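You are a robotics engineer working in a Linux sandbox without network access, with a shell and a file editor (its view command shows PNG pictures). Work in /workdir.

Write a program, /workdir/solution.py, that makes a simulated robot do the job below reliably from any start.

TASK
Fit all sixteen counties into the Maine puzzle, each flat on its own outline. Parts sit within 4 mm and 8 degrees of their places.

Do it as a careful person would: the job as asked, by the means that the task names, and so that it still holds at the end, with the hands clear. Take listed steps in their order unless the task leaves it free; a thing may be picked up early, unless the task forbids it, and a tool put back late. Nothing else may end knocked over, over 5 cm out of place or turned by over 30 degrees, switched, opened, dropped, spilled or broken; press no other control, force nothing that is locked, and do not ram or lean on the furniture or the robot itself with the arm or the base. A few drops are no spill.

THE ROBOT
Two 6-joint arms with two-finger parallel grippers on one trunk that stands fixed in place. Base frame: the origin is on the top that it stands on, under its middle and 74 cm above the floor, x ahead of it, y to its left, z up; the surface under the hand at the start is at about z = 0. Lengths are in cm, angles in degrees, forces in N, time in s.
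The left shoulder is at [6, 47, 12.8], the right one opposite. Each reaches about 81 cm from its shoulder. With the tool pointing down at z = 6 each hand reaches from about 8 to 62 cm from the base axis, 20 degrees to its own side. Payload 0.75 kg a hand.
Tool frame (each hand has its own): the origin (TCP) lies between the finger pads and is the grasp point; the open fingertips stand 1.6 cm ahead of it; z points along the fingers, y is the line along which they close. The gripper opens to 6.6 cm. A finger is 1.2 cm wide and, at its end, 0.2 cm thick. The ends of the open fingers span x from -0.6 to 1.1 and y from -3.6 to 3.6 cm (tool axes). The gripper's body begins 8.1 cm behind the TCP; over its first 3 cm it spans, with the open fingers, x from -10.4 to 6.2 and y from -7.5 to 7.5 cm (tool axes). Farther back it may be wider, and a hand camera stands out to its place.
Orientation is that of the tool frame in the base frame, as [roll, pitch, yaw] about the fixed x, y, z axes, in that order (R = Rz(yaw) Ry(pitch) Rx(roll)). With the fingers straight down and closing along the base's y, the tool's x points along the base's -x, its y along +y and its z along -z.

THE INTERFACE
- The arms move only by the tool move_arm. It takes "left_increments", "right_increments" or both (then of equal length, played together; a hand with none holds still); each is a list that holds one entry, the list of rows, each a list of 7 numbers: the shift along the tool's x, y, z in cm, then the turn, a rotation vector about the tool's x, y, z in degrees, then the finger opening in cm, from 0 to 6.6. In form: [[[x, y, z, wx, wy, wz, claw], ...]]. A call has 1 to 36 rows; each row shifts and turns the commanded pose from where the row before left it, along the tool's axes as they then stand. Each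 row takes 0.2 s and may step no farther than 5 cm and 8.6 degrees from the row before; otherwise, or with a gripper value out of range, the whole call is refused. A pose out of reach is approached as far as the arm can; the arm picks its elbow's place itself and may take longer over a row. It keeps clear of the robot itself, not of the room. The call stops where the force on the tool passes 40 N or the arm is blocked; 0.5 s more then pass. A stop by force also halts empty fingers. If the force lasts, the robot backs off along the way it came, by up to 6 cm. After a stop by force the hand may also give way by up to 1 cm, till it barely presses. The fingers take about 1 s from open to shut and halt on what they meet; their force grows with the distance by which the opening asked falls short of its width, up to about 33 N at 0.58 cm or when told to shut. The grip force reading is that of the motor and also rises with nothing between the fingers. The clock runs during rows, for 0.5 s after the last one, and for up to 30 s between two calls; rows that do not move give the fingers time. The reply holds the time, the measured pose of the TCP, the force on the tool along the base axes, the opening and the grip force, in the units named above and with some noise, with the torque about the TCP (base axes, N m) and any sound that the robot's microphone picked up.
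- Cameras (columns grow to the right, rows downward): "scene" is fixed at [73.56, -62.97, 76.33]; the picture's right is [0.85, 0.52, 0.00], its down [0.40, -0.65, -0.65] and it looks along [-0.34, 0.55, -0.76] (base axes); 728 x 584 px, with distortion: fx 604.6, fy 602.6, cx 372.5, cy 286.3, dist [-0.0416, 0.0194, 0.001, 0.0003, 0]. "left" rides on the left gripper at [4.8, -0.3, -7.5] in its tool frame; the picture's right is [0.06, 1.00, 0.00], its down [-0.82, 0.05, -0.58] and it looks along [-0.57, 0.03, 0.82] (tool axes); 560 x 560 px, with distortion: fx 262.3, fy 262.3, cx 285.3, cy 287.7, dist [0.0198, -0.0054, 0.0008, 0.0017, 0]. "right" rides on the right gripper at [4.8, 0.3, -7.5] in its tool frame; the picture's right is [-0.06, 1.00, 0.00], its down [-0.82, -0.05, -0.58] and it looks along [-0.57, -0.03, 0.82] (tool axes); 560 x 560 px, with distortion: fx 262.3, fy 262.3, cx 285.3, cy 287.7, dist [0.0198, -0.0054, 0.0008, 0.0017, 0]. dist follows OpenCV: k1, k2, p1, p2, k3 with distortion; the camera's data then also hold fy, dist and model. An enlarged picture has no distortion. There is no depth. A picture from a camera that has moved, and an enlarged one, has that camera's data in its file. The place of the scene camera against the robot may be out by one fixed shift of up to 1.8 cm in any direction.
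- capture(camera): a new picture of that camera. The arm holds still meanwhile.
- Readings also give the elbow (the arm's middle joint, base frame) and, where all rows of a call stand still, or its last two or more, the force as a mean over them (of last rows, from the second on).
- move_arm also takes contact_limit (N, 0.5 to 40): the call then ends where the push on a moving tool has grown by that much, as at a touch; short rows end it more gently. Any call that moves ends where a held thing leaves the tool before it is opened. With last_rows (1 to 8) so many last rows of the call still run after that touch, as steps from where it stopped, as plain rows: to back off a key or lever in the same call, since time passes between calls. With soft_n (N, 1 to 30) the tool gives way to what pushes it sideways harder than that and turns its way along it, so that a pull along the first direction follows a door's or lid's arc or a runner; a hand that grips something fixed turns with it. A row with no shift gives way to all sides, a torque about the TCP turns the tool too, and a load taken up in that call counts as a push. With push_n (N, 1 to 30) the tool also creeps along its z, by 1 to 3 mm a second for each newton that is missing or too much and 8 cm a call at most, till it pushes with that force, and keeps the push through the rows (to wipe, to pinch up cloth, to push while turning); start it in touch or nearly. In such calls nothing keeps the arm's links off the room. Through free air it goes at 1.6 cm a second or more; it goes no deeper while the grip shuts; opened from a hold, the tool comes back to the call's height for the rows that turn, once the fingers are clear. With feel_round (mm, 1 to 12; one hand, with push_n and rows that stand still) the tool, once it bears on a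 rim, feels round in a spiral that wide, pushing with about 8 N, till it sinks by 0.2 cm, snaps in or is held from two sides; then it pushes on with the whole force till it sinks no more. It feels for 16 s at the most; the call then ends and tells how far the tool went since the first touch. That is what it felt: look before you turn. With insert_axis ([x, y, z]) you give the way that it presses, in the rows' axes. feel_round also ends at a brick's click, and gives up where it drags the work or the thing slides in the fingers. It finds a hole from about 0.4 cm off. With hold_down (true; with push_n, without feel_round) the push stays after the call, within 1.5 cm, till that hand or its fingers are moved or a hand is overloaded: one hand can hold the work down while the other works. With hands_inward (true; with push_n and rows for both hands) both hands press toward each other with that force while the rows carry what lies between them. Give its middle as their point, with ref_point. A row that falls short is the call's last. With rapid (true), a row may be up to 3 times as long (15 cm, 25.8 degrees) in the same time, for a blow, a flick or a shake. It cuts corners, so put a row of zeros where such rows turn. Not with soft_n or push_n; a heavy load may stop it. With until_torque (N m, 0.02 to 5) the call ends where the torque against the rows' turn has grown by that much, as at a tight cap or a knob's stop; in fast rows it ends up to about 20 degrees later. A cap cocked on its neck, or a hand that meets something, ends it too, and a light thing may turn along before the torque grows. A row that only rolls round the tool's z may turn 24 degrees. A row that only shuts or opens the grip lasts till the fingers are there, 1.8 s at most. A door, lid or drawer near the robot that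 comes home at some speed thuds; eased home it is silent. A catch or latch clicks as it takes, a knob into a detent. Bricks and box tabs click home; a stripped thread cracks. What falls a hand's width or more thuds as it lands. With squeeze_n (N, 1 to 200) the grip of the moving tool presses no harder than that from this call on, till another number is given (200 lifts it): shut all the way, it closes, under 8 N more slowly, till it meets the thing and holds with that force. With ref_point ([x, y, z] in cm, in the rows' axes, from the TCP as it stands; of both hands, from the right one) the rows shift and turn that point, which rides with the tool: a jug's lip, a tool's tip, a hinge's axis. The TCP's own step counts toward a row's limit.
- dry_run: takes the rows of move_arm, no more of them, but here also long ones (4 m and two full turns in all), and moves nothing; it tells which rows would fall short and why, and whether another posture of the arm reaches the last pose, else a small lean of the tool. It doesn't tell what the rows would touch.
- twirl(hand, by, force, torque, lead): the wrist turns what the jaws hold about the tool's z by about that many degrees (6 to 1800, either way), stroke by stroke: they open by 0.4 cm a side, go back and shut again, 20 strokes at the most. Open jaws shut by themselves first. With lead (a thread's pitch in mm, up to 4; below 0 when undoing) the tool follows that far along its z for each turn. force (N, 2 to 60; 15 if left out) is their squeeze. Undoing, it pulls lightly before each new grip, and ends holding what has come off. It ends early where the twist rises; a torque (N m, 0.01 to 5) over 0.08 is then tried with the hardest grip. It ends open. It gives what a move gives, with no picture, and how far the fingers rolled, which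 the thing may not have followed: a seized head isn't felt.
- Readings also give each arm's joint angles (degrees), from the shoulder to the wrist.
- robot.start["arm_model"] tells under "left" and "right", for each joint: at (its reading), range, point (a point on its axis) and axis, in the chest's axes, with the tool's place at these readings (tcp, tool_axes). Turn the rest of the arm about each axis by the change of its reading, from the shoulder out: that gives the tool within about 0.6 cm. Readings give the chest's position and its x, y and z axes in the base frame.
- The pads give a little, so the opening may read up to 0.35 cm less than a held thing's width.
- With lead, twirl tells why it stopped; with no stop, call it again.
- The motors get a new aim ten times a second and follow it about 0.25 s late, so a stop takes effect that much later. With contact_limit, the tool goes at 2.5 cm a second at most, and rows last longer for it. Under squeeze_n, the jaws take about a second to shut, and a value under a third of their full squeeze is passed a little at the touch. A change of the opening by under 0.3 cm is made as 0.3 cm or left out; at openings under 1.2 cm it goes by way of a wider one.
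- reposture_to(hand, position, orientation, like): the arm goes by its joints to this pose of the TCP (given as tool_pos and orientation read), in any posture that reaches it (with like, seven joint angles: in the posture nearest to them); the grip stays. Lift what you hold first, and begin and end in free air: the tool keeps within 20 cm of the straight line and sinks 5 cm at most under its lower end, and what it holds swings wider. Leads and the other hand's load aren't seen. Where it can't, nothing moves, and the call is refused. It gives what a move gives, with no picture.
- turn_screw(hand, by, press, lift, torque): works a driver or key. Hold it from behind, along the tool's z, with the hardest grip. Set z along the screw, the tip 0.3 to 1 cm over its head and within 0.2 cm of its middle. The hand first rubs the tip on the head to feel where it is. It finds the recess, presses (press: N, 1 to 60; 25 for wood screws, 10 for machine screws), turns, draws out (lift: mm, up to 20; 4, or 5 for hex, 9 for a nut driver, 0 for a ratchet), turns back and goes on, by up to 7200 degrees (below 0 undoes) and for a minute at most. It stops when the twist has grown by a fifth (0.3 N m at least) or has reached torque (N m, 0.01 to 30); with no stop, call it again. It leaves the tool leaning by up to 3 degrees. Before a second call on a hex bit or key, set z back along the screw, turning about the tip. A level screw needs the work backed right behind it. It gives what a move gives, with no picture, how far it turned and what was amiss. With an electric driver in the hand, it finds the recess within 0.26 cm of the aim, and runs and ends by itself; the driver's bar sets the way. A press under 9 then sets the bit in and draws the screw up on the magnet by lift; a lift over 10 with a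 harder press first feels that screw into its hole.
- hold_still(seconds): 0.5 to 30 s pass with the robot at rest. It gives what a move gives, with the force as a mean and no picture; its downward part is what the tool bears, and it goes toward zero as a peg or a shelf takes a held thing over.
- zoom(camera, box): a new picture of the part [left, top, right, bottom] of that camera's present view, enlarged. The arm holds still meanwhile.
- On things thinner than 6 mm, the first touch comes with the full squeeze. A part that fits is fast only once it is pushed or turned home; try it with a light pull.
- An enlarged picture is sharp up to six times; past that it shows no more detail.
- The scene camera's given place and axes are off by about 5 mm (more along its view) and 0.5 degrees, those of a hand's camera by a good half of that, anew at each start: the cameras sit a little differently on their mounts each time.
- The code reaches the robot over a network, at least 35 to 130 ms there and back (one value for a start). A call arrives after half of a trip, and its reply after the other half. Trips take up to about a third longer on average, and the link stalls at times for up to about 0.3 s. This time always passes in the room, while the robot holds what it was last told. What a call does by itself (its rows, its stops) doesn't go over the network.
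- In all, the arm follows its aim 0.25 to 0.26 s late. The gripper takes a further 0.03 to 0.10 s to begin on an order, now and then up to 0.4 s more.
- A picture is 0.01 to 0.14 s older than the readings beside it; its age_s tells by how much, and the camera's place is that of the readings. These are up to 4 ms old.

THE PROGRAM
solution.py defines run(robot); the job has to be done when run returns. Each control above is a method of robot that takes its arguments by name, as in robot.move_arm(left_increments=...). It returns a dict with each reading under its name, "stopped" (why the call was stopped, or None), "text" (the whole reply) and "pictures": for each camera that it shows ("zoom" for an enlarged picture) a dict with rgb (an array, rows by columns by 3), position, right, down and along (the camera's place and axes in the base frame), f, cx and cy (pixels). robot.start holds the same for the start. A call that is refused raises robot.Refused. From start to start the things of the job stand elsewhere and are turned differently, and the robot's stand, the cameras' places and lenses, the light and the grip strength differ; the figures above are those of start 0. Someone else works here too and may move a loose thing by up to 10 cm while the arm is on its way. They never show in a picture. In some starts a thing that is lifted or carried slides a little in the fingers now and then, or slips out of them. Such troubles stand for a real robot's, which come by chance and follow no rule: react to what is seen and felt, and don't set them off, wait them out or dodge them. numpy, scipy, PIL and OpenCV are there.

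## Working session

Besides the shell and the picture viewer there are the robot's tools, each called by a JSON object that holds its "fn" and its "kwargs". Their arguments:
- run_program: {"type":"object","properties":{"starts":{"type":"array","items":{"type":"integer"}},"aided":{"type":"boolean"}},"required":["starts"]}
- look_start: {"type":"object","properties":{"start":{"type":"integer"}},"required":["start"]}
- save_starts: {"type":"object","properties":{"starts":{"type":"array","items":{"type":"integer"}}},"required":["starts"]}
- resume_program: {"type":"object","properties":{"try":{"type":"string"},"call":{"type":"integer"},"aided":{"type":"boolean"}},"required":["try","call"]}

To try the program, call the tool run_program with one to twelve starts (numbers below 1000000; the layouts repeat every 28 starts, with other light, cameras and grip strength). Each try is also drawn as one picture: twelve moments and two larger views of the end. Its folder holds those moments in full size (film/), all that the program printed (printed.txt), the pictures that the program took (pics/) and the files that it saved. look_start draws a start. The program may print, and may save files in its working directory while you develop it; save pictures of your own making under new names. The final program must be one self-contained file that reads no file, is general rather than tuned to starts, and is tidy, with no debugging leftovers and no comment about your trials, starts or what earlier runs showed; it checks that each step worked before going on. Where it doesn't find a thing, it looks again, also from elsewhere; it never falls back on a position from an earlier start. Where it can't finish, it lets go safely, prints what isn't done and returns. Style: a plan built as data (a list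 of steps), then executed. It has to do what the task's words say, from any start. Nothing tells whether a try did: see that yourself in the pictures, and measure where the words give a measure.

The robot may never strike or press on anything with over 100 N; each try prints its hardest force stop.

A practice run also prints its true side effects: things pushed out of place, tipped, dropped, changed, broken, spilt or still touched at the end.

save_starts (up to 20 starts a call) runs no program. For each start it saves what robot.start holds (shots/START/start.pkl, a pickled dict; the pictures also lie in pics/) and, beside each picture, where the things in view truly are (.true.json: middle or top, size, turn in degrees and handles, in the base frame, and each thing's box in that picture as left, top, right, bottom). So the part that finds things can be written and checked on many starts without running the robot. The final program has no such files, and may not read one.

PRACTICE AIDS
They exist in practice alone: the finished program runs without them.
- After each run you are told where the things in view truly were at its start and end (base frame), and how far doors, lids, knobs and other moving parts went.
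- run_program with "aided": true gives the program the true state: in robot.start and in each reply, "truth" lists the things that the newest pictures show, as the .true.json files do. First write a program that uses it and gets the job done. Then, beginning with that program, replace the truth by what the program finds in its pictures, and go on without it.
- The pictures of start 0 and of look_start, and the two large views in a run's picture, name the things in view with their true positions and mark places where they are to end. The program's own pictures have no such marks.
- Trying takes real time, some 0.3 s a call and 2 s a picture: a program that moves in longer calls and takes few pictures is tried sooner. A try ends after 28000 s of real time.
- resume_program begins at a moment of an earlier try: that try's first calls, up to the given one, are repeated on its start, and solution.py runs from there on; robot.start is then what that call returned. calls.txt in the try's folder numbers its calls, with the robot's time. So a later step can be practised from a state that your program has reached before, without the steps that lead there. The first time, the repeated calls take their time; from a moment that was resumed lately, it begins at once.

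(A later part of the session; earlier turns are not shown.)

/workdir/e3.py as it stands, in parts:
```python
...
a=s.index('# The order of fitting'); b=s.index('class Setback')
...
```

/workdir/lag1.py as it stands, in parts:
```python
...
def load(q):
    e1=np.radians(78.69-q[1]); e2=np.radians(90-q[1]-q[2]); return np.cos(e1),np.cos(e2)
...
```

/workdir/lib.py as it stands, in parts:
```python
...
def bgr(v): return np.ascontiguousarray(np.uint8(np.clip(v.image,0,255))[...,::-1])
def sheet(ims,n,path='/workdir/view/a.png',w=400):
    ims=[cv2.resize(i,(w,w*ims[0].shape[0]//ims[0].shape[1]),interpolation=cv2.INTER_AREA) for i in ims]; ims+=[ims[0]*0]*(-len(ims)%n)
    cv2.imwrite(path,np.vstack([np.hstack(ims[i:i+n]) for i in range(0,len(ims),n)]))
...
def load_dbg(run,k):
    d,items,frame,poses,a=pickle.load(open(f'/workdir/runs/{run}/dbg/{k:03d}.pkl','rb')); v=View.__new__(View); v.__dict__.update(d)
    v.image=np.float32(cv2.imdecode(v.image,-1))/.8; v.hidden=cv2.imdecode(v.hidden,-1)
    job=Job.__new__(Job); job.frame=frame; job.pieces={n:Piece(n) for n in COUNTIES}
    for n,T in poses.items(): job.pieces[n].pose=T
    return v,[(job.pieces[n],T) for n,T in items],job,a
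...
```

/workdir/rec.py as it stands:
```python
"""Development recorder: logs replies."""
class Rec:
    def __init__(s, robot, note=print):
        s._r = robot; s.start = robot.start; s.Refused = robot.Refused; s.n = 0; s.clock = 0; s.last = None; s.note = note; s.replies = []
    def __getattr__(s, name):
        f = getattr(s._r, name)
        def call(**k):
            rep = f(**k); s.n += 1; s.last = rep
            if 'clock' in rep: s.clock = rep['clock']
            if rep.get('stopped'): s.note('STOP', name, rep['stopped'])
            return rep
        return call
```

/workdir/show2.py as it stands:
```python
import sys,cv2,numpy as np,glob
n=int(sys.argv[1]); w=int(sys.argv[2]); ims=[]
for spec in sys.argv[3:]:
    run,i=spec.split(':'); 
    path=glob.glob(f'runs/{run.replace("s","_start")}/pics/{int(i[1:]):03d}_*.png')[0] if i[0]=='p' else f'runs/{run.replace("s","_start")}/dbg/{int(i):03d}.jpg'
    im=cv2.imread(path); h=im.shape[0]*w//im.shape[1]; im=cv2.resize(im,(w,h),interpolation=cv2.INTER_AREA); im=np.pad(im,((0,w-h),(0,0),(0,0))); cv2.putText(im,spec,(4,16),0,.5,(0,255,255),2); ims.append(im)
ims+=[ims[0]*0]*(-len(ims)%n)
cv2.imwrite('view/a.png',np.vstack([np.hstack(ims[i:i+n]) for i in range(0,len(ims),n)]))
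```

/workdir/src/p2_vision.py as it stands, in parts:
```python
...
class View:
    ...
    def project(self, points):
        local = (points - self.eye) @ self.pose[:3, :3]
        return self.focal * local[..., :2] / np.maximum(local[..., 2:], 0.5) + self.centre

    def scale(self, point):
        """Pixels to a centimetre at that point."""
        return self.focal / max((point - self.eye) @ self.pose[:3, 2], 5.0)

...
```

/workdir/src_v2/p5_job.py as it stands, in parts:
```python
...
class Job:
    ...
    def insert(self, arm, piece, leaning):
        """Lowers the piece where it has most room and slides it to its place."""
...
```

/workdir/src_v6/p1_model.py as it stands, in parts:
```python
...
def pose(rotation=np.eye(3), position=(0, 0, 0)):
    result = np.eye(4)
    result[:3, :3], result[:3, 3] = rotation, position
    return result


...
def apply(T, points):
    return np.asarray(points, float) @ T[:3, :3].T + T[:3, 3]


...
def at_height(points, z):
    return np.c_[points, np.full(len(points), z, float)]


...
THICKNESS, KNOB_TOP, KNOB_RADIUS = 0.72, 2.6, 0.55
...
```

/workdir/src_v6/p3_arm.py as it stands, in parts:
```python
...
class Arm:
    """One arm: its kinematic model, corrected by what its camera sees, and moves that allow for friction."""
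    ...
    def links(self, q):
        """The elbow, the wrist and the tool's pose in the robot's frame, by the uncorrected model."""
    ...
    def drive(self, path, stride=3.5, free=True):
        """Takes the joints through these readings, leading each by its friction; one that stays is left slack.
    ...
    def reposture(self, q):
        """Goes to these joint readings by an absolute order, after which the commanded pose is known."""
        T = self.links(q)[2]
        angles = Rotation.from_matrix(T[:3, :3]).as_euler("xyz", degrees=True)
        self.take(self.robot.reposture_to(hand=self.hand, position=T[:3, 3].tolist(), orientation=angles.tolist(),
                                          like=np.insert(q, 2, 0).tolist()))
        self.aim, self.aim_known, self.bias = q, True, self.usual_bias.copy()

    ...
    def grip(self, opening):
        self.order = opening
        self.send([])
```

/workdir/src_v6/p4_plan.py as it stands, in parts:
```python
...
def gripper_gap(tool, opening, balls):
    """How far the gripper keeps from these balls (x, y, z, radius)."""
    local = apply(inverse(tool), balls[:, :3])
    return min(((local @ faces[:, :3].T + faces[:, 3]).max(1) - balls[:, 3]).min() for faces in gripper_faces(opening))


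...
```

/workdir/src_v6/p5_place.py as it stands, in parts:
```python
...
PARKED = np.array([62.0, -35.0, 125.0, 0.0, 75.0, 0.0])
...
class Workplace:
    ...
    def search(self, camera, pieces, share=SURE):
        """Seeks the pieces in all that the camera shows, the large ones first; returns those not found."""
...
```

View /workdir/view/a.png

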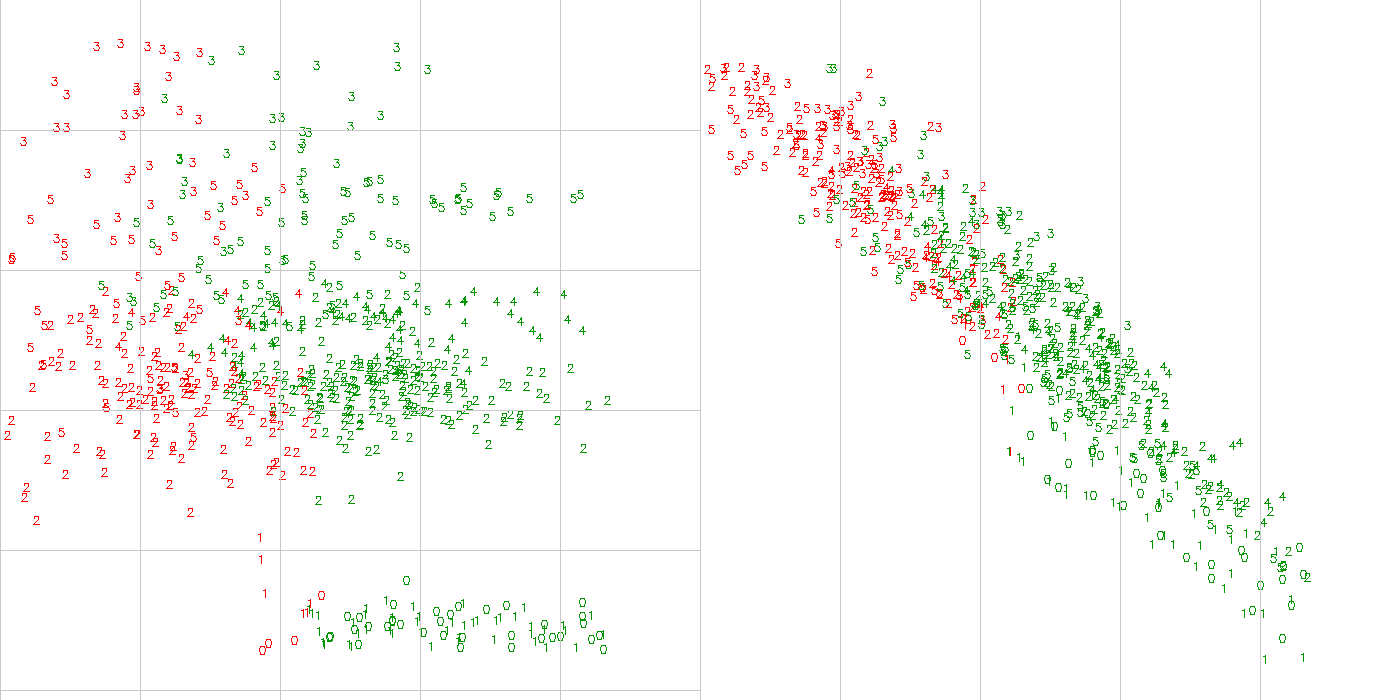

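```bash
cd /workdir && cat > t63.py <<'EOF'
from lib import *
import types
Q,R,bad=pickle.load(open('/tmp/dry.pkl','rb'))
st=pickle.load(open('shots/0/start.pkl','rb')); arm=Arm(types.SimpleNamespace(start=st),'left')
for name,balls in dict(a=[(z,0) for z in (0,4,8,12)],b=[(z,0) for z in (0,3,6,9)],c=[(z,0) for z in (0,3,6)],d=[(0,0),(4,0),(8,0),(12,-1.5),(16,-3)],e=[(0,0),(3,0),(6,0),(12,-2.5),(16,-3)]).items():
    B=np.array([[6,47,z,r] for z,r in balls],float)
    g=np.array([gripper_gap(arm.links(q)[2],3.0,B) for q in Q])
    print(name,np.sort(g[bad])[::-1][[0,1,2,5,10,20]],'good below max bad',(g[~bad]<g[bad].max()).sum(),'min good',g[~bad].min().round(1), 'best gap by r',[g[(R>=lo)&(R<lo+1)].max().round(1).item() for lo in range(11,17)])
EOF
python t63.py; cat > solution.py <<'EOF'
import sys,pickle; sys.path.insert(0,'/workdir')
from lib import *
from rec import Rec
def run(robot):
    robot=Rec(robot); arm=Arm(robot,'left'); arm.reposture(PARKED); arm.grip(3.0)
    arm.reposture(np.array([49.5,-30,140,-19,70,-52.])); print(robot.last['text'][:900])
    for q in ([49.5,-30,146,-19,70,-52.],[49.5,-30,152,-19,66,-52.],[49.5,-30,152.5,-19,66,-52.],[49.5,-30,140,-19,70,-52.]):
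        try: arm.drive([np.array(q)],1.0)
        except Setback as e: print('SETBACK',e)
        print(q,arm.joints,arm.bias,[ (k,v) for k,v in robot.last.items() if isinstance(v,str) and k!='text'], 'short' in robot.last['text'])
EOF
```

```text
a [11.026 11.022 10.744 10.594  9.442  8.716] good below max bad 241 min good 3.8 best gap by r [9.1, 10.2, 11.1, 11.9, 12.8, 12.8]
b [11.026 11.022 10.744 10.594  9.492  8.718] good below max bad 232 min good 4.3 best gap by r [9.4, 10.1, 11.4, 12.0, 12.6, 12.8]
c [11.026 11.022 10.744 10.594  9.492  8.988] good below max bad 203 min good 5.9 best gap by r [9.5, 10.1, 11.6, 12.1, 12.6, 12.8]
d [11.026 11.022 10.744 10.594  9.492  8.808] good below max bad 231 min good 4.6 best gap by r [9.1, 10.2, 11.1, 11.9, 12.8, 12.8]
e [11.026 11.022 10.744 10.594  9.492  8.988] good below max bad 208 min good 5.9 best gap by r [9.5, 10.1, 11.6, 12.1, 12.6, 12.8]
```

{"fn": "run_program", "kwargs": {"starts": [1022]}}

```text
start 1022: the program ran to its end; ended at 11 s after 7 calls; force stops 0; side effects: none; picture: runs/031_start1022/film.png
truly, at the start (base frame, cm): puzzle frame middle [49.5, 7.0, 1.3], turned 90.0 degrees; aroostook piece middle [57.8, -22.0, 1.9], turned 76.0 degrees; somerset piece middle [45.7, 50.1, 1.9], turned 4.0 degrees; piscataquis piece middle [38.0, -13.1, 1.9], turned 20.0 degrees; penobscot piece middle [51.1, 27.9, 1.9], turned 114.0 degrees; washington piece middle [40.4, -26.6, 1.9], turned 125.0 degrees; oxford piece middle [42.0, 36.4, 1.9], turned 93.0 degrees; franklin piece middle [52.1, -33.0, 1.9], turned 64.0 degrees; hancock piece middle [36.7, 43.7, 1.9], turned 180.0 degrees; kennebec piece middle [62.7, -34.1, 1.9], turned 83.0 degrees; waldo piece middle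 [33.4, 25.0, 1.9], turned 66.0 degrees; cumberland piece middle [53.1, -10.8, 1.9], turned 92.0 degrees; york piece middle [65.9, 33.2, 1.9], turned 47.0 degrees; androscoggin piece middle [46.8, -14.7, 1.9], turned -179.0 degrees; lincoln piece middle [63.5, 26.5, 1.9], turned -79.0 degrees; sagadahoc piece middle [43.0, -34.5, 1.9], turned 99.0 degrees
truly, at the end (base frame, cm): puzzle frame middle [49.5, 7.0, 1.3], turned 90.0 degrees; aroostook piece middle [57.8, -22.0, 1.9], turned 76.0 degrees; somerset piece middle [45.7, 50.1, 1.9], turned 4.0 degrees; piscataquis piece middle [38.0, -13.1, 1.9], turned 20.0 degrees; penobscot piece middle [51.1, 27.9, 1.9], turned 114.0 degrees; washington piece middle [40.4, -26.6, 1.9], turned 125.0 degrees; oxford piece middle [42.0, 36.4, 1.9], turned 93.0 degrees; franklin piece middle [52.1, -33.0, 1.9], turned 64.0 degrees; hancock piece middle [36.7, 43.7, 1.9], turned 180.0 degrees; kennebec piece middle [62.7, -34.1, 1.9], turned 83.0 degrees; waldo piece middle [33.4, 25.0, 1.9], turned 66.0 degrees; cumberland piece middle [53.1, -10.8, 1.9], turned 92.0 degrees; york piece middle [65.9, 33.2, 1.9], turned 47.0 degrees; androscoggin piece middle [46.8, -14.7, 1.9], turned -179.0 degrees; lincoln piece middle [63.5, 26.5, 1.9], turned -79.0 degrees; sagadahoc piece middle [43.0, -34.5, 1.9], turned 99.0 degrees
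clock: 4.3
left_tool_pos: [22.68, 36.63, 12.5]
left_orientation: [169.9, -14.4, 73.3]
left_wrist_force: [-0.1, -1.5, 2.4]
left_wrist_torque: [0.02, 0.04, 0.1]
left_width: 2.99
left_grip_force: 0.0
left_joint angles: [49.7, -29.9, 0.0, 139.9, -18.7, 70.2, -51.9]
left_elbow: [-0.29, 54.51, 41.81]
right_tool_pos: [32.33, -14.02, 24.34]
right_orientation: [-178.9, -0.8, -179.6]
right_wrist_force: [-1.1, -1.1, -1.0]
right_wrist_torque: [0.04, -0.08, -0.04]
right_width: 6.59
right_grip_force: 0.0
right_joint angles: [51.4, 13.7, 0.0, 69.0, 0.0, 98.6, 51.0]
right_elbow: [14.09, -36.9, 40.48]
chest position: [-0.01, -0.0, 12.8]
chest axes: [[1.0, 0.0, 0.0], [0.0, 1.0, 0.0], [0.0, 0.0, 1.0]]
[49.5, -30, 146, -19, 70, -52.0] [ 49.43  -30.286 146.059 -19.038  69.855 -51.95 ] [ 0.07   0.284 -0.057  0.038  0.145 -0.095] [] False
[49.5, -30, 152, -19, 66, -52.0] [ 49.683 -29.87  151.107 -19.156  66.059 -52.202] [-0.174 -0.09   0.89   0.182 -0.041  0.2  ] [('left hand out of reach, approached as far as the arm can', "row 4 (row 4: the arm would meet the robot's body; short by 0.3 cm and 0.0 degrees)")] True
[49.5, -30, 152.5, -19, 66, -52.0] [ 49.862 -29.842 151.174 -19.244  66.008 -52.177] [-0.476 -0.223  1.711  0.322 -0.038  0.296] [('left hand out of reach, approached as far as the arm can', "row 1 (row 1: the arm would meet the robot's body; short by 0.4 cm and 1.0 degrees)")] True
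[49.5, -30, 140, -19, 70, -52.0] [ 50.039 -29.778 139.454 -18.82   70.286 -51.985] [-0.604 -0.262  0.632 -0.176 -0.277  0.005] [] False
```

```bash
cd /workdir && cp solution_v6.py solution.py; awk -F'[][]' '($2>=800 && $2<=990)' runs/029_start1012/log.txt | grep -v "   e \[" | grep -v "lowered" | grep -v '^\[[0-9]*\]  <' | cut -c1-150 | head -120
```

```text
[805] at grasp [ 0.22 0.69 -0.03 -0.04 0.15 0.41] 
[806] width 0.95 
[808] resight Waldo 28 0.74 [-0.03 -0.04 -2.48 -0.02 0.04 -0.01]  <216>
[811] track 165 1.01 [-17.54 -6.06 -3.19] 
[811] SETBACK fit Waldo out of reach 
[814] resight Waldo 38 1.0 [ 0.18 0.  0.06 -0.  -0.01 -0.04]  <217>
[821] ===== Waldo left lean 42 cost 3.5 False 
[825] identify Waldo left (74, 0.96, array([12.33, 15.22,  0.64, 89.88,  0.43]))  <218>
[827] resight Waldo 60 0.98 [ 0.47 -0.16 0.08 -0.01 0.  -0.01]  <219>
[829] at grasp [-0.39 0.39 0.07 -0.11 -0.08 0.09] 
[830] width 0.95 
[832] resight Waldo 26 1.0 [-0.11 0.02 2.36 -0.01 0.03 0.02]  <220>
[833] track 174 0.99 [-0.01 0.  0.01] 
[839] frame 71 0.97 [0.01 0.03 0.01] 
[839]       flat Oxford 67 0.97 [-0.25 0.02 -0.06] [-0.24 -0.01 0.02] 
[839]       flat Sagadahoc 62 1.02 [ 0.41 0.03 -0.07] [ 0.25 0.01 -0.05] 
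[839]       flat Washington 176 1.0 [ 0.19 -0.03 0.05] [0.25 0.05 0.11] 
[839]       flat Hancock 93 0.88 [1.47 0.1 0.18] [0.63 0.09 0.13] 
[839]       flat Penobscot 94 0.43 [ 0.78 -0.02 -0.09] [0.65 0.05 0.03] 
[839]       flat Somerset 17 1.0 [-0.17 0.04 -0. ] [0.18 0.07 0.01] 
[840] camera 539 0.9 [ 0.03 -0.12 0.01 -0.03 0.05 0.04] elbow 49 
[840] piece 2 62 0.91 vs goal [ 0.88 0.04 -0.53 -0.11 0.04 1.67] change [ 1.41 0.2 -0.62 0.04 0.05 0.09]  <221>
[840] way in [-0.03 -0.03] 0.1 
[850] hover [-0.12 3.12 -0.26 -0.06 -0.04 0.12] 
[855] frame 94 1.0 [0.02 0.06 0.03] 
[855]       flat Washington 176 1.0 [-0.25 0.04 0. ] [0.  0.1 0.11] 
[855]       flat Penobscot 70 0.44 [ 0.64 0.05 -0.06] [0.5 0.12 0.05] 
[855]       flat Piscataquis 23 1.0 [0.49 0.1 0.01] [1.08 0.12 0.06] 
[856] camera 511 0.89 [ 0.06 0.07 -0.01 0.01 0.04 0.01] elbow 47 
[856] piece 2 11 0.17 vs goal [ 1.08 -1.97 0.31 0.1 -0.18 0.47] change [ 0.5 -0.19 0.17 0.03 0.06 0.01]  <223>
[856] piece 2 12 0.23 vs goal [ 0.24 -1.82 0.25 0.16 0.07 0.48] change [-0.34 -0.04 0.12 0.09 0.31 0.01]  <224>
[856] piece 1 4 0.18 vs goal [ 0.5 -1.76 0.16 0.08 -0.19 0.45] change [-0.08 0.02 0.04 0.01 0.06 -0. ]  <225>
[856] piece 1 7 0.58 vs goal [ 0.13 -1.67 1.18 0.14 0.08 0.45] change [-0.44 0.11 1.06 0.07 0.32 -0.01]  <226>
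[856] SETBACK fit Waldo Waldo is not where it should be 
[856] STEP fit Waldo False 1176 
[858] resight Waldo 7 0.3 [-0.07 0.04 1.72 0.01 0.05 -0. ]  <228>
[859] resight Waldo 7 0.3 [-0.07 0.04 1.79 0.01 0.05 -0. ]  <229>
[863] ===== Kennebec right lean 10 cost 5.5 [-30.  12.  0.6 -90.  0. ] 
[867] identify Kennebec right (99, 1.0, array([-41.27, -12.82,   0.81, 106.39,   0.51]))  <230>
[870] resight Kennebec 79 1.0 [ 0.26 0.32 -0.13 0.04 -0.  -0.06]  <231>
[871] at grasp [-0.17 -0.14 0.27 -0.04 -0.09 0.06] 
[872] width 0.92 
[874] resight Kennebec 45 0.82 [ 0.61 -1.59 -1.23 -0.04 0.02 0.04]  <232>
[878] ===== Kennebec right lean 35 cost 2.5 False 
[882] identify Kennebec right (80, 1.0, array([-29.96,  11.95,   0.78, -88.91,   0.11]))  <233>
[884] resight Kennebec 71 1.0 [ 0.09 -0.04 0.01 -0.02 -0.02 0.01]  <234>
[885] at grasp [ 0.01 -0.07 -0.21 -0.08 0.03 -0.07] 
[886] width 0.92 
[888] resight Kennebec 35 1.0 [ 0.13 -0.03 0.52 -0.02 -0.01 -0.05]  <235>
[889] track 290 0.9 [6.06 1.77 1.49] 
[895] frame 91 1.0 [0.01 0.02 0.01] 
[895]       flat Cumberland 74 0.99 [-0.02 -0.09 -0.03] [ 0.28 -0.07 0. ] 
[895]       flat Sagadahoc 55 0.9 [-0.48 0.21 0.14] [-0.11 0.25 0.1 ] 
[895]       flat Lincoln 72 1.01 [-0.11 0.22 0.09] [-0.11 0.2  0.12] 
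[895]       flat Knox 65 0.98 [-0.11 0.16 0.04] [0.  0.13 0.12] 
[895]       flat Androscoggin 2 0.08 [-0.18 -0.08 0.04] [-0.28 -0.01 0.11] 
[895]       flat Hancock 76 0.71 [ 1.15 -0.2  0.01] [ 1.62 -0.09 0.16] 
[895]       flat Penobscot 43 0.23 [-0.47 -0.05 -0.04] [-0.6  0.02 0.07] 
[895]       flat Piscataquis 110 0.97 [ 0.79 0.08 -0.03] [1.37 0.1 0.02] 
[895]       flat Somerset 192 1.0 [ 2.31 0.11 -0.08] [ 2.66 0.14 -0.06] 
[896] camera 533 0.81 [-1.06 0.1  0.03 -0.04 0.1  0.99] elbow 44 2 
[896] piece 2 73 0.66 vs goal [ 1.13 -0.82 -0.4  0.06 0.1  1.53] change [ 0.2  0.2 -0.75 -0.12 -0.17 -0.05]  <236>
[896] way in [ 0.  -0.03] 0.11 
[905] hover [-0.44 0.68 0.03 0.01 -0.02 0.09] 
[907] frame 74 1.0 [0.  0.03 0.01] 
[907]       flat Oxford 42 0.89 [ 0.03 0.  -0.06] [ 0.15 -0.02 -0.04] 
[907]       flat Androscoggin 21 0.55 [ 0.03 -0.14 -0.06] [-0.07 -0.07 0.01] 
[907]       flat Penobscot 45 0.23 [-0.27 -0.04 -0.03] [-0.4  0.04 0.08] 
[908] camera 503 0.81 [ 1.03 -0.23 -0.13 -0.01 -0.11 -0.97] elbow 46 2 
[908] piece 2 98 0.99 vs goal [0.14 0.48 0.55 0.27 0.03 0.78] change [0.09 1.7 0.31 0.05 0.18 0.01]  <238>
[910] frame 72 1.0 [0.  0.02 0.01] 
[910]       flat Androscoggin 20 0.69 [-0.06 -0.13 -0.07] [-0.15 -0.06 0.01] 
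[910]       flat Penobscot 48 0.25 [-0.41 -0.05 -0.03] [-0.54 0.02 0.08] 
[911] camera 512 0.84 [ 0.09 0.05 -0.04 -0.02 0.01 0.01] elbow 46 
[911] piece 2 105 1.0 vs goal [ 0.9  1.27 -0.17 -0.02 0.04 0.06] change [ 0.49 0.02 -0.2  0.01 0.  0.02]  <240>
[914] frame 82 1.0 [-0.  0.02 0.01] 
[914]       flat Oxford 56 0.88 [-0.08 -0.01 0.07] [ 0.02 -0.04 0.04] 
[914]       flat Androscoggin 21 0.48 [-0.27 -0.08 -0.1 ] [-0.36 -0.01 -0.03] 
[914]       flat Penobscot 49 0.25 [-0.34 -0.05 -0.03] [-0.48 0.02 0.08] 
[915] camera 614 0.86 [ 0.05 -0.  0.05 0.01 0.04 -0.06] elbow 44 
[915] piece 2 141 1.0 vs goal [-0.13 0.08 -0.14 -0.01 0.03 -0. ] change [-1.03 -1.19 0.02 0.01 -0.  -0.06]  <242>
[915] STEP fit Kennebec True 1262 
[915] ===== Franklin right lean 28 cost 1.8 False 
[920] identify Franklin right (84, 1.0, array([-40.52,  -3.11,   0.76, -26.03,   0.09]))  <244>
[922] resight Franklin 80 1.0 [-0.26 -0.11 -0.04 -0.01 0.01 0.02]  <245>
[924] at grasp [ 0.05 0.09 -0.06 0.  -0.06 0.11] 
[925] width 0.92 
[927] resight Franklin 57 1.0 [ 0.25 -0.19 0.23 0.  -0.01 0. ]  <246>
[928] track 209 1.0 [-0.01 0.  0. ] 
[930] frame 46 0.98 [0.02 0.03 0.02] 
[930]       flat Oxford 57 0.8 [-0.06 0.01 -0.09] [-0.03 -0.02 -0.05] 
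[930]       flat Androscoggin 14 0.26 [ 0.9 -0.2 -0.08] [ 0.81 -0.13 -0. ] 
[930]       flat Penobscot 64 0.27 [ 0.07 -0.02 -0.05] [-0.06 0.05 0.07] 
[931] camera 1070 0.8 [ 0.16 -0.04 -0.02 -0.04 -0.04 0.04] elbow 58 3 
[931] piece 2 163 0.99 vs goal [-0.22 -0.1  0.05 0.21 -0.12 1.47] change [-0.15 0.45 0.03 0.01 -0.02 -0.03]  <247>
[931] way in [0.02 0. ] 0.13 
[941] hover [-0.08 -0.63 0.22 0.09 -0.11 0.19] 
[946] frame 43 1.0 [0.02 0.03 0.02] 
[946]       flat Androscoggin 9 0.18 [-0.19 0.12 0.1 ] [-0.29 0.19 0.17] 
[946]       flat Penobscot 60 0.25 [ 0.1 -0.02 -0.04] [-0.03 0.06 0.08] 
[946]       flat Kennebec 84 1.0 [ 0.14 0.07 -0.05] [-0.3  0.08 -0.02] 
[947] camera 899 0.8 [-0.06 0.02 -0.02 -0.02 -0.01 -0.02] elbow 59 3 
[947] piece 2 168 0.99 vs goal [-2.19 -0.43 0.61 0.2 -0.18 0.68] change [-1.34 -0.74 0.66 0.03 -0.02 0.01]  <249>
[952] frame 42 0.95 [0.  0.01 0.06] 
[952]       flat Androscoggin 25 0.49 [0.65 0.04 0.18] [0.55 0.11 0.26] 
[952]       flat Penobscot 61 0.25 [ 0.11 -0.04 -0.03] [-0.02 0.03 0.08] 
[953] camera 918 0.81 [-0.03 -0.06 0.01 0.01 0.02 0. ] elbow 59 
[953] piece 2 167 0.99 vs goal [-2.37 -0.76 0.2  0.18 -0.17 0.67] change [-0.56 -0.27 0.23 0.01 -0.01 0. ]  <251>
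[958] frame 42 0.95 [-0.  0.01 0.06] 
[958]       flat Androscoggin 19 0.37 [0.06 0.05 0.18] [-0.04 0.12 0.25] 
[958]       flat Penobscot 61 0.25 [ 0.15 -0.04 -0.04] [0.01 0.03 0.07] 
[959] camera 920 0.8 [-0.01 0.02 -0.02 0.01 0.01 0. ] elbow 59 
[959] piece 2 167 0.99 vs goal [-2.38 -0.87 0.16 0.19 -0.13 0.67] change [-0.19 -0.04 0.05 0.  -0.  0. ]  <253>
[962] frame 45 1.0 [0.02 0.03 0.01] 
[962]       flat Androscoggin 26 0.5 [0.29 0.16 0.15] [0.19 0.23 0.22] 
[962]       flat Penobscot 59 0.25 [ 0.11 -0.02 -0.04] [-0.03 0.05 0.07] 
[963] camera 1031 0.78 [ 0.02 0.05 0.02 0.  0.01 -0.02] elbow 56 3 
[963] piece 2 163 0.99 vs goal [ 0.27 -0.19 -0.12 -0.05 -0.1  1.31] change [ 0.28 -0.12 -0.11 0.  -0.  -0.01]  <255>
[963] way in [0.05 0. ] 0.13 
[971] hover [-0.12 0.87 0.06 -0.03 0.05 -0.03] 
```

```bash
cd /workdir && ls runs/029_start1012/pics | sed -n '1,6p'; ls runs/029_start1012/pics | wc -l; sed -n '886,897p' runs/029_start1012/calls.txt; cat runs/029_start1012/pics/$(ls runs/029_start1012/pics | grep json | sed -n 30p) | tr -d ' \n' | cut -c1-600; echo; grep -h "\] camera" runs/02[79]*/log.txt | python -c "
import sys,re,numpy as np
A=[]
for l in sys.stdin:
    m=re.search(r'camera (\d+) ([\d.]+) \[(.*)\] elbow (\d+)',l); A.append([*map(float,m[3].split()),float(m[4]),float(m[2])])
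A=np.array(A); d=np.linalg.norm(A[:,3:6],axis=1); print(len(A),np.percentile(d,[50,90,99]),(d>.5).sum()); print(A[d>.5].round(2).tolist())"; python show2.py 3 520 029s1012:221 029s1012:223 029s1012:227 029s1012:228 029s1012:236 029s1012:237
```

```text
000_left.json
000_left.png
000_right.json
000_right.png
000_scene.json
000_scene.png
1830
886 1230.7 s move_arm
887 1235.2 s move_arm
888 1235.3 s zoom
889 1235.5 s zoom
890 1237.0 s move_arm
891 1238.0 s move_arm
892 1239.4 s move_arm
893 1240.4 s move_arm
894 1241.5 s move_arm
895 1241.6 s zoom
896 1242.0 s zoom
897 1243.8 s move_arm
{"position":[37.82,13.38,16.05],"right":[-0.2786,0.9162,-0.2881],"down":[0.689,0.3996,0.6046],"along":[0.6691,-0.0301,-0.7425],"f":265.8,"cx":286.9,"cy":288.6,"age_s":0.031}

1028 [0.03464102 0.07388923 0.18485937] 2
[[-1.06, 0.1, 0.03, -0.04, 0.1, 0.99, 44.0, 0.81], [1.03, -0.23, -0.13, -0.01, -0.11, -0.97, 46.0, 0.81]]
```

View /workdir/view/a.png

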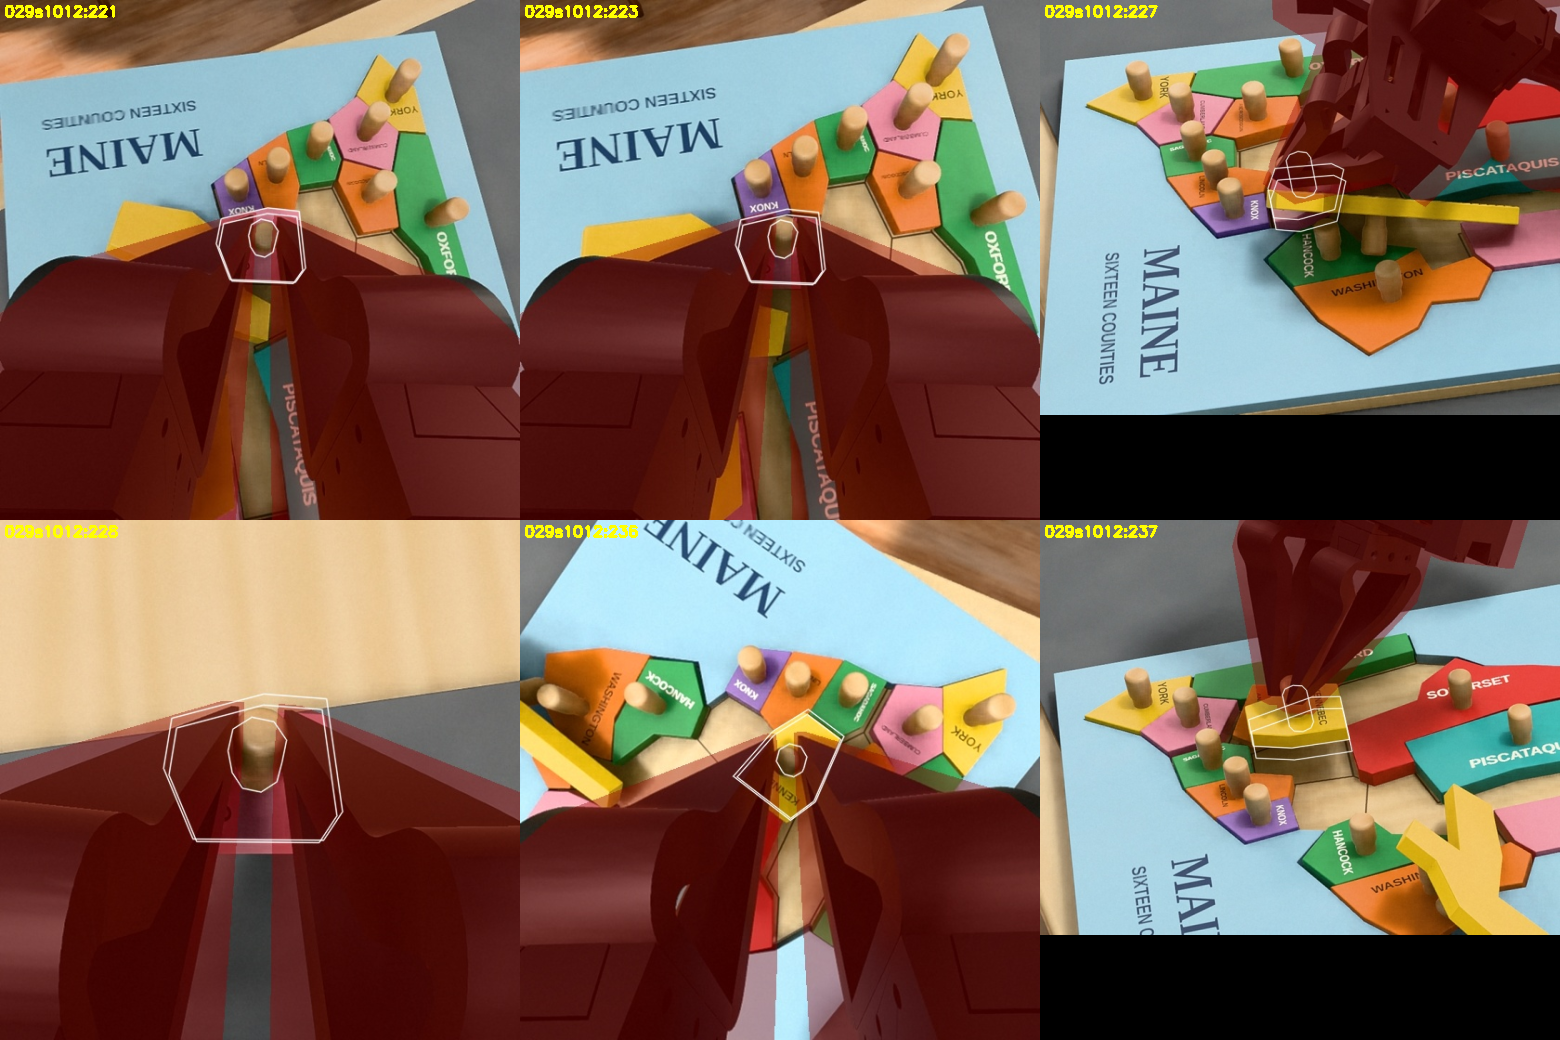

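```bash
cd /workdir && cat > t64.py <<'EOF'
from lib import *
import sys,types,re
for run in sys.argv[1:]:
    D,_=pickle.load(open(f'runs/{run}/drives.pkl','rb'))
    calls=[l.split() for l in open(f'runs/{run}/calls.txt') if l[0].isdigit()]; zooms=[int(c[0]) for c in calls if c[-1]=='zoom']; tm={int(c[0]):float(c[1]) for c in calls}
    files=sorted(glob.glob(f'runs/{run}/pics/*zoom*.json'),key=lambda f:int(os.path.basename(f).split('_')[0]))
    st=pickle.load(open('shots/0/start.pkl','rb')); arms={h:Arm(types.SimpleNamespace(start=st),h) for h in ('left','right')}
    print(run,len(zooms),len(files)); E=[]
    for n,f in zip(zooms,files):
        p=json.load(open(f))
        if p['position'][2]>60: continue
        d=[x for x in D if x[0]<n][-1]; a=arms[d[1]]; C=a.links(d[10])[2]@a.mount; e=np.array(p['position'])-C[:3,3]; E.append(np.linalg.norm(e))
        if E[-1]>.15 and n-d[0]<=3: print(n,d[0],d[1],e.round(2),'elbow',d[10][2].round(),'dt',round(tm[n]-tm[d[0]+1],1),p['age_s'])
    print(np.percentile(E,[50,90,99]))
EOF
python t64.py 029_start1012 029_start1022 029_start1019 027_start1010
```

```text
029_start1012 912 912
896 893 right [-0.14 -0.06 -1.3 ] elbow 44.0 dt 0.5 0.052
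[0.035 0.058 0.109]
029_start1022 384 384
163 160 left [-0.   -0.01  0.18] elbow 47.0 dt 0.2 0.028
621 618 left [ 0.02 -0.01  0.2 ] elbow 62.0 dt 0.5 0.02
799 796 left [ 0.02 -0.05  0.19] elbow 54.0 dt 0.4 0.026
863 860 left [-0.06 -0.06  0.2 ] elbow 30.0 dt 0.5 0.036
[0.029 0.056 0.2  ]
029_start1019 354 354
113 110 right [0.07 0.02 0.15] elbow 76.0 dt 2.0 0.042
390 387 left [0.04 0.01 0.15] elbow 55.0 dt 0.3 0.033
477 474 left [ 0.02 -0.01  0.19] elbow 64.0 dt 0.3 0.027
[0.034 0.058 0.167]
027_start1010 346 346
151 148 right [-0.   -0.08  0.22] elbow 37.0 dt 0.2 0.047
[0.032 0.057 0.154]
```

```bash
cd /workdir && awk -F'[][]' '($2>=889 && $2<=906)' runs/029_start1012/log.txt | grep  "   e \[" | cut -c1-150; python - <<'EOF'
import pickle,numpy as np
np.set_printoptions(suppress=True,precision=2,linewidth=220)
D,_=pickle.load(open('/workdir/runs/029_start1012/drives.pkl','rb'))
for d in D:
    if 888<=d[0]<=900: print(d[0],'want',d[5][-1]-d[2],'daim',d[9]-d[3],'dq',d[10]-d[2],'lead',d[9]-d[10])
EOF
```

```text
[890]    e [ 0.91 0.99 0.18 -0.1  0.59 -1.26] 
[891]    e [ 0.63 1.7 -0.19 -0.31 0.4 -1.24] 
[892]    e [ 0.04 1.77 -0.14 -0.32 0.25 -1.24] 
[893]    e [-0.06 1.8 -0.22 -0.39 0.16 -1.22] 
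[896]    e [-1.13 0.82 0.4 -0.07 -0.14 -0.53] 
[897]    e [-1.53 -0.89 0.16 0.3 -0.22 1.1 ] 
[898]    e [-0.5 -0.22 -0.22 0.14 -0.01 -0. ] 
[899]    e [-0.91 0.45 0.25 0.03 -0.1  0.15] 
[900]    e [-0.36 0.29 0.05 0.06 0.03 0.17] 
[901]    e [-0.48 0.35 -0.02 0.09 -0.03 -0.03] 
[902]    e [-0.5  0.79 -0.13 -0.05 -0.06 0.09] 
[903]    e [-0.72 0.41 0.13 0.11 -0.12 0.16] 
[904]    e [-0.48 0.29 0.04 0.12 -0.04 0.15] 
[905]    e [-0.44 0.68 0.03 0.01 -0.02 0.09] 
889 want [ 1.21  4.63 -4.89  3.24 -1.16 -6.2 ] daim [ 1.84  4.66 -4.87  2.97 -0.92 -5.69] dq [ 0.88  4.07 -5.73  3.16 -1.13 -6.37] lead [ 0.67 -0.03 -0.05  0.21 -0.24 -0.13]
890 want [ 0.    0.    1.9   1.18 -1.01 -0.23] daim [-0.54 -1.29  2.16  1.14 -0.99 -0.32] dq [-0.03 -0.35  0.81  0.83 -0.96 -0.38] lead [ 0.16 -0.96  1.3   0.52 -0.28 -0.07]
891 want [ 0.    0.85  0.    0.66  0.91 -0.2 ] daim [-0.12  1.31 -1.46  0.36  1.28 -0.37] dq [-0.05  0.06 -0.28  0.67  0.48 -0.22] lead [ 0.08  0.29  0.11  0.21  0.52 -0.22]
892 want [ 0.    0.9   0.    0.2   0.69 -0.15] daim [-0.06  0.35 -0.4   0.18  0.41 -0.17] dq [ 0.06  0.03 -0.04  0.13  0.03 -0.05] lead [-0.04  0.61 -0.26  0.27  0.9  -0.35]
893 want [ 0.    0.9   0.   -0.16  0.7   0.  ] daim [ 0.06  0.05 -0.07 -0.5   0.12  0.36] dq [0.12 0.06 0.01 0.02 0.01 0.01] lead [-0.1   0.61 -0.35 -0.25  1.02  0.  ]
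896 want [ 0.    0.52  0.   -0.49 -0.32 -0.36] daim [ 0.11 -0.07  0.01 -0.41 -1.13 -0.64] dq [ 0.05  1.2   0.23 -0.55  0.18 -0.19] lead [-0.03 -0.66 -0.57 -0.11 -0.3  -0.45]
897 want [ 0.   -0.79  0.   -0.17 -0.69  0.  ] daim [ 0.05 -2.64  0.23 -0.15 -0.58  0.46] dq [-0.01 -0.87  0.07 -0.28 -0.4  -0.35] lead [ 0.03 -2.43 -0.42  0.02 -0.47  0.37]
898 want [ 0.    0.    0.    0.16 -0.35  0.3 ] daim [-0.01  0.94  0.07  0.38 -0.18  0.27] dq [-0.   -0.04  0.41  0.34 -0.6   0.66] lead [ 0.02 -1.46 -0.75  0.05 -0.04 -0.02]
899 want [ 0.    0.    0.   -0.26 -0.24 -0.22] daim [-0.   -0.04  0.38 -0.48 -0.3  -0.69] dq [ 0.01 -0.05  0.25 -0.55 -0.4  -0.02] lead [ 0.   -1.45 -0.62  0.12  0.05 -0.69]
900 want [ 0.   -0.16  0.    0.2   0.   -0.12] daim [ 0.01 -1.19  0.27  0.35  0.02  0.11] dq [-0.03 -0.28  0.13  0.26  0.14 -0.2 ] lead [ 0.05 -2.37 -0.49  0.22 -0.07 -0.38]
```

```bash
cd /workdir && awk -F'[][]' '($2>=683 && $2<=722)' runs/029_start1015/log.txt | grep -v STEP | grep -v '^\[[0-9]*\]  <' | cut -c1-140 | head -70; echo; awk -F'[][]' '($2>=294 && $2<=345)' runs/029_start1020/log.txt | grep -v "   e \[" | grep -v '^\[[0-9]*\]  <' | cut -c1-140 | head -70
```

```text
[683] review Piscataquis 0.93 True True [-0.08 0.14 0.13] 
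[684] review Somerset 1.0 True True [-0.08 -0.02 0.07] 
[684] ===== Waldo left lean 20 cost 1.5 False 
[687] identify Waldo left (85, 1.0, array([ 28.66,  26.71,  -0.01, 102.26,   0.2 ]))  <230>
[688]    e [-0.11 -0.04 0.14 -0.05 -0.07 -0.2 ] 
[689] resight Waldo 70 1.01 [-0.41 -0.34 -0.87 0.01 -0.01 0.04]  <231>
[690]    e [-0.37 -0.22 -0.5  0.1 -0.12 0.01] 
[691]    e [ 0.46 0.31 -0.2 -0.08 0.19 -0.04] 
[692]    e [-0.07 0.16 -0.06 -0.02 -0.03 -0.02] 
[692] at grasp [-0.07 0.16 -0.06 -0.02 -0.03 -0.02] 
[693] width 0.97 
[695] resight Waldo 46 1.0 [ 0.18 -0.2  0.72 -0.03 0.01 0.08]  <232>
[696] track 166 1.0 [-0.01 0.  -0.01] 
[697]    e [ 0.15 0.21 -0.07 -0.  -0.04 0.03] 
[698] frame 55 0.96 [-0.02 0.02 0. ] 
[699] camera 620 0.96 [ 0.1 -0.09 -0.02 0.01 0.02 0.03] elbow 51 
[699] piece 2 88 0.9 vs goal [ 0.6  0.4 -0.14 -0.08 0.03 1.36] change [ 0.88 0.65 -0.21 0.01 0.01 -0.04]  <233>
[699] way in [-0.1 -0.03] 0.1 
[699]    e [-0.6 -0.4  0.14 -0.02 -0.06 -0.36] 
[700]    e [-0.76 0.03 0.02 -0.11 -0.05 0.19] 
[701]    e [-0.69 -0.35 0.02 0.01 -0.02 0.1 ] 
[701] hover [-0.69 -0.35 0.02 0.01 -0.02 0.1 ] 
[702] lowered [-0.1 -0.69 -0.31 0.15 0.23 -0.61] 
[703] lowered [-0.49 -0.12 -0.01 0.07 0.02 -0.36] 
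[704] lowered [-0.53 -0.03 -0.02 0.04 -0.01 -0.35] 
[705] lowered [-0.3 -0.27 0.09 0.16 0.05 -0.36] 
[706] frame 59 0.98 [-0.01 0.02 -0. ] 
[706]       flat Sagadahoc 62 0.95 [-0.91 -0.06 -0.01] [-0.57 0.04 0.04] 
[706]       flat Lincoln 61 1.0 [-0.15 -0.1 -0.04] [-0.67 -0.  0. ] 
[706]       flat Knox 49 1.0 [-1.68 -0.11 -0.07] [-1.25 -0.05 -0.05] 
[707] camera 582 0.98 [ 0.14 0.07 -0.12 0.  0.03 0. ] elbow 51 
[707] piece 2 98 0.94 vs goal [-5.29 3.7  0.54 -0.37 -0.24 0.5 ] change [-5.48 3.33 0.47 -0.1 -0.17 0.04]  <235>
[708] lowered [ 4.82 -2.8 -0.08 0.05 -0.01 -0.23] 
[709] lowered [ 4.88 -2.82 -0.08 0.06 0.01 -0.22] 
[710] lowered [ 4.91 -2.83 -0.08 0.07 0.02 -0.23] 
[711] lowered [ 4.93 -2.84 -0.08 0.08 0.02 -0.22] 
[712] frame 55 1.0 [0.01 0.02 0. ] 
[712]       flat Sagadahoc 46 0.73 [-0.42 -0.06 -0. ] [-0.99 -0.03 0.04] 
[712]       flat Lincoln 13 0.2 [-0.55 -0.  -0.14] [-1.23 -0.01 -0.14] 
[712]       flat Knox 48 1.0 [0.76 0.1 0.15] [-0.49 0.06 0.09] 
[713] camera 476 0.81 [-0.04 -0.01 -0.01 0.02 0.  0.01] elbow 51 
[713] piece 2 97 0.92 vs goal [-7.83 4.56 -0.29 -0.23 -0.08 0.34] change [-2.93 1.77 -0.36 -0.06 -0.07 0. ]  <237>
[714] lowered [ 7.84 -4.57 0.16 0.13 0.09 -0.2 ] 
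[715] lowered [ 7.84 -4.57 0.16 0.13 0.09 -0.2 ] 
[716] lowered [ 7.84 -4.56 0.16 0.12 0.09 -0.21] 
[717] lowered [ 7.17 -3.9 -0.17 -0.13 -0.15 -0.25] 
[718] frame 54 1.0 [0.01 0.02 0. ] 
[718]       flat Lincoln 61 1.0 [0.05 0.07 0.16] [-0.62 0.07 0.16] 
[718]       flat Penobscot 87 1.01 [-0.48 -0.  0.12] [0.09 0.05 0.14] 
[719] camera 516 0.97 [-0.08 -0.05 0.04 0.  -0.02 0.02] elbow 51 
[719] piece 2 101 0.96 vs goal [-7.69 4.09 0.25 0.06 0.13 0.32] change [-0.58 0.25 0.12 0.  -0.02 0.02]  <239>
[719] SETBACK fit Waldo out of reach 
[721] resight Waldo 49 1.0 [ 1.18 -0.6  0.44 -0.01 -0.11 0.12]  <241>
[722]    e [-0.15 -0.09 -0.1 -0.01 -0.15 -0.04] 

[294] camera 431 0.76 [ 0.03 -0.14 -0.03 0.06 -0.  -0.01] elbow 65 3 
[294] piece 2 107 0.92 vs goal [ 0.93 -0.13 0.29 0.06 0.14 0.05] change [ 0.91 1.21 -0.1  0.08 0.12 -0.06]  <100>
[294] STEP fit Lincoln True 461 
[294] ===== Knox left lean 10 cost 0.9 False 
[298] identify Knox left (66, 0.94, array([ 41.53, -13.45,   0.83,  36.64,   0.61]))  <102>
[300] resight Knox 61 0.9 [ 0.01 -0.57 0.04 -0.05 -0.  0. ]  <103>
[301] at grasp [ 0.09 -0.25 -0.24 -0.04 0.01 0.02] 
[302] width 0.92 
[304] resight Knox 32 1.0 [-0.03 -0.08 0.05 -0.03 0.01 -0.01]  <104>
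[305] track 329 0.99 [-0.02 -0.01 0. ] 
[309] frame 120 1.0 [ 0.03 0.02 -0.01] 
[309]       flat Sagadahoc 50 0.62 [-0.23 -0.18 0.04] [-0.8 -0.23 0.22] 
[310] camera 295 0.77 [ 0.07 -0.07 -0.13 -0.  0.01 -0.03] elbow 60 3 
[310] piece 2 48 0.71 vs goal [-0.15 0.61 -0.26 0.05 0.03 1.4 ] change [-0.17 0.34 0.  -0.  -0.04 -0.09]  <105>
[310] way in [0.07 0.15] 0.07 
[315] hover [-0.3 -0.37 -0.16 -0.03 0.02 -0.03] 
[316] lowered [-0.43 -0.36 0.08 0.12 0.03 -0.48] 
[317] lowered [-0.38 -0.17 -0.15 0.14 0.05 -0.47] 
[318] lowered [-0.33 -0.08 0.22 0.14 0.05 -0.46] 
[319] lowered [-0.27 0.07 0.1  0.14 0.06 -0.45] 
[320] frame 109 1.0 [-0. -0. -0.] 
[320]       flat Sagadahoc 49 0.6 [-0.34 -0.18 0.03] [-0.91 -0.23 0.21] 
[321] camera 265 0.74 [ 0.04 -0.  -0.03 0.02 -0.02 -0.02] elbow 60 3 
[321] piece 2 41 0.8 vs goal [-0.2  0.17 0.4  0.1  0.23 0.6 ] change [-0.44 0.21 0.48 0.19 0.14 0.04]  <107>
[322] lowered [ 0.46 -0.4 -0.12 0.12 -0.  -0.41] 
[323] lowered [ 0.46 -0.41 -0.12 0.13 0.01 -0.41] 
[324] lowered [ 0.51 -0.41 -0.12 0.13 0.02 -0.41] 
[325] lowered [ 0.48 -0.31 0.15 0.13 0.02 -0.4 ] 
[326] frame 108 1.0 [-0.  0.  -0.01] 
[326]       flat Sagadahoc 48 0.59 [-0.24 -0.18 0.03] [-0.8 -0.23 0.21] 
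[327] camera 255 0.71 [ 0.02 -0.02 0.05 -0.01 0.01 -0. ] elbow 59 3 
[327] piece 2 32 0.76 vs goal [-0.7  0.46 -0.01 0.05 0.16 0.47] change [-0.21 0.13 0.2  0.1  0.03 -0.03]  <109>
[328] lowered [ 0.65 -0.35 0.08 0.05 0.01 -0.36] 
[329] lowered [ 0.66 -0.37 -0.02 0.06 0.02 -0.37] 
[330] lowered [ 0.68 -0.43 -0.02 0.07 0.03 -0.36] 
[331] lowered [ 0.68 -0.45 -0.09 0.1  0.05 -0.33] 
[332] frame 108 1.0 [-0.01 0.  -0.01] 
[332]       flat Sagadahoc 46 0.57 [-0.12 -0.18 0.02] [-0.69 -0.23 0.2 ] 
[333] camera 269 0.75 [ 0.01 -0.04 -0.04 0.02 0.  0.02] elbow 59 3 
[333] piece 2 31 0.79 vs goal [-0.91 0.29 0.39 0.01 0.14 0.46] change [-0.18 -0.16 0.28 0.04 0.01 0.05]  <111>
[337] frame 120 0.98 [-0. 0. 0.] 
[337]       flat Sagadahoc 48 0.59 [ 0.3 -0.17 0.04] [-0.27 -0.23 0.21] 
[338] camera 319 0.8 [ 0.03 0.01 0.01 0.  0.02 -0.01] elbow 57 3 
[338] piece 2 36 0.88 vs goal [ 1.13 -0.47 0.87 0.08 0.12 1.42] change [ 0.89 -0.81 0.85 0.02 -0.04 -0.06]  <113>
[338] way in [0.07 0.15] 0.07 
[341] hover [-1.24 0.64 0.25 -0.01 -0.03 -0.03] 
[342] lowered [-1.65 0.84 0.11 0.07 -0.04 -0.27] 
[343] lowered [-1.65 0.83 0.01 0.08 -0.03 -0.27] 
[344] lowered [-1.65 0.84 0.01 0.08 -0.03 -0.27] 
[345] lowered [-1.64 0.83 0.01 0.09 -0.02 -0.27] 
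```

```bash
cd /workdir && cat > show3.py <<'EOF'
# show dbg pictures with all pieces in the recess overlaid: show3.py COLS W run:k ...
from lib import *
import sys
ims=[]
for spec in sys.argv[3:]:
    run,k=spec.split(':'); v,items,job,a=load_dbg(run.replace('s','_start'),int(k)); im=cv2.resize(bgr(v),None,fx=2,fy=2,interpolation=cv2.INTER_CUBIC)
    for p in job.pieces.values():
        T=dict(items).get(p,p.pose)
        if T is not None and (T[:3,3]-v.eye)@v.pose[:3,2]>4: cv2.polylines(im,[np.int32(16*(2*(v.project(apply(T,at_height(p.outline,THICKNESS)))+.5)-.5))],True,(255,255,255) if p in dict(items) else (255,0,0),1,cv2.LINE_AA,4)
    c=np.int32(2*v.project(items[0][1][:3,3])); h=int(2*6*v.scale(items[0][1][:3,3])); im=np.pad(im,((h,h),(h,h),(0,0)))[c[1]:c[1]+2*h,c[0]:c[0]+2*h]; ims.append(cv2.resize(im,(800,800)))
sheet(ims,int(sys.argv[1]),w=int(sys.argv[2]))
EOF
python show3.py 2 700 029s1020:105 029s1020:106 029s1020:100 029s1020:101
```

```text
(no output)
```

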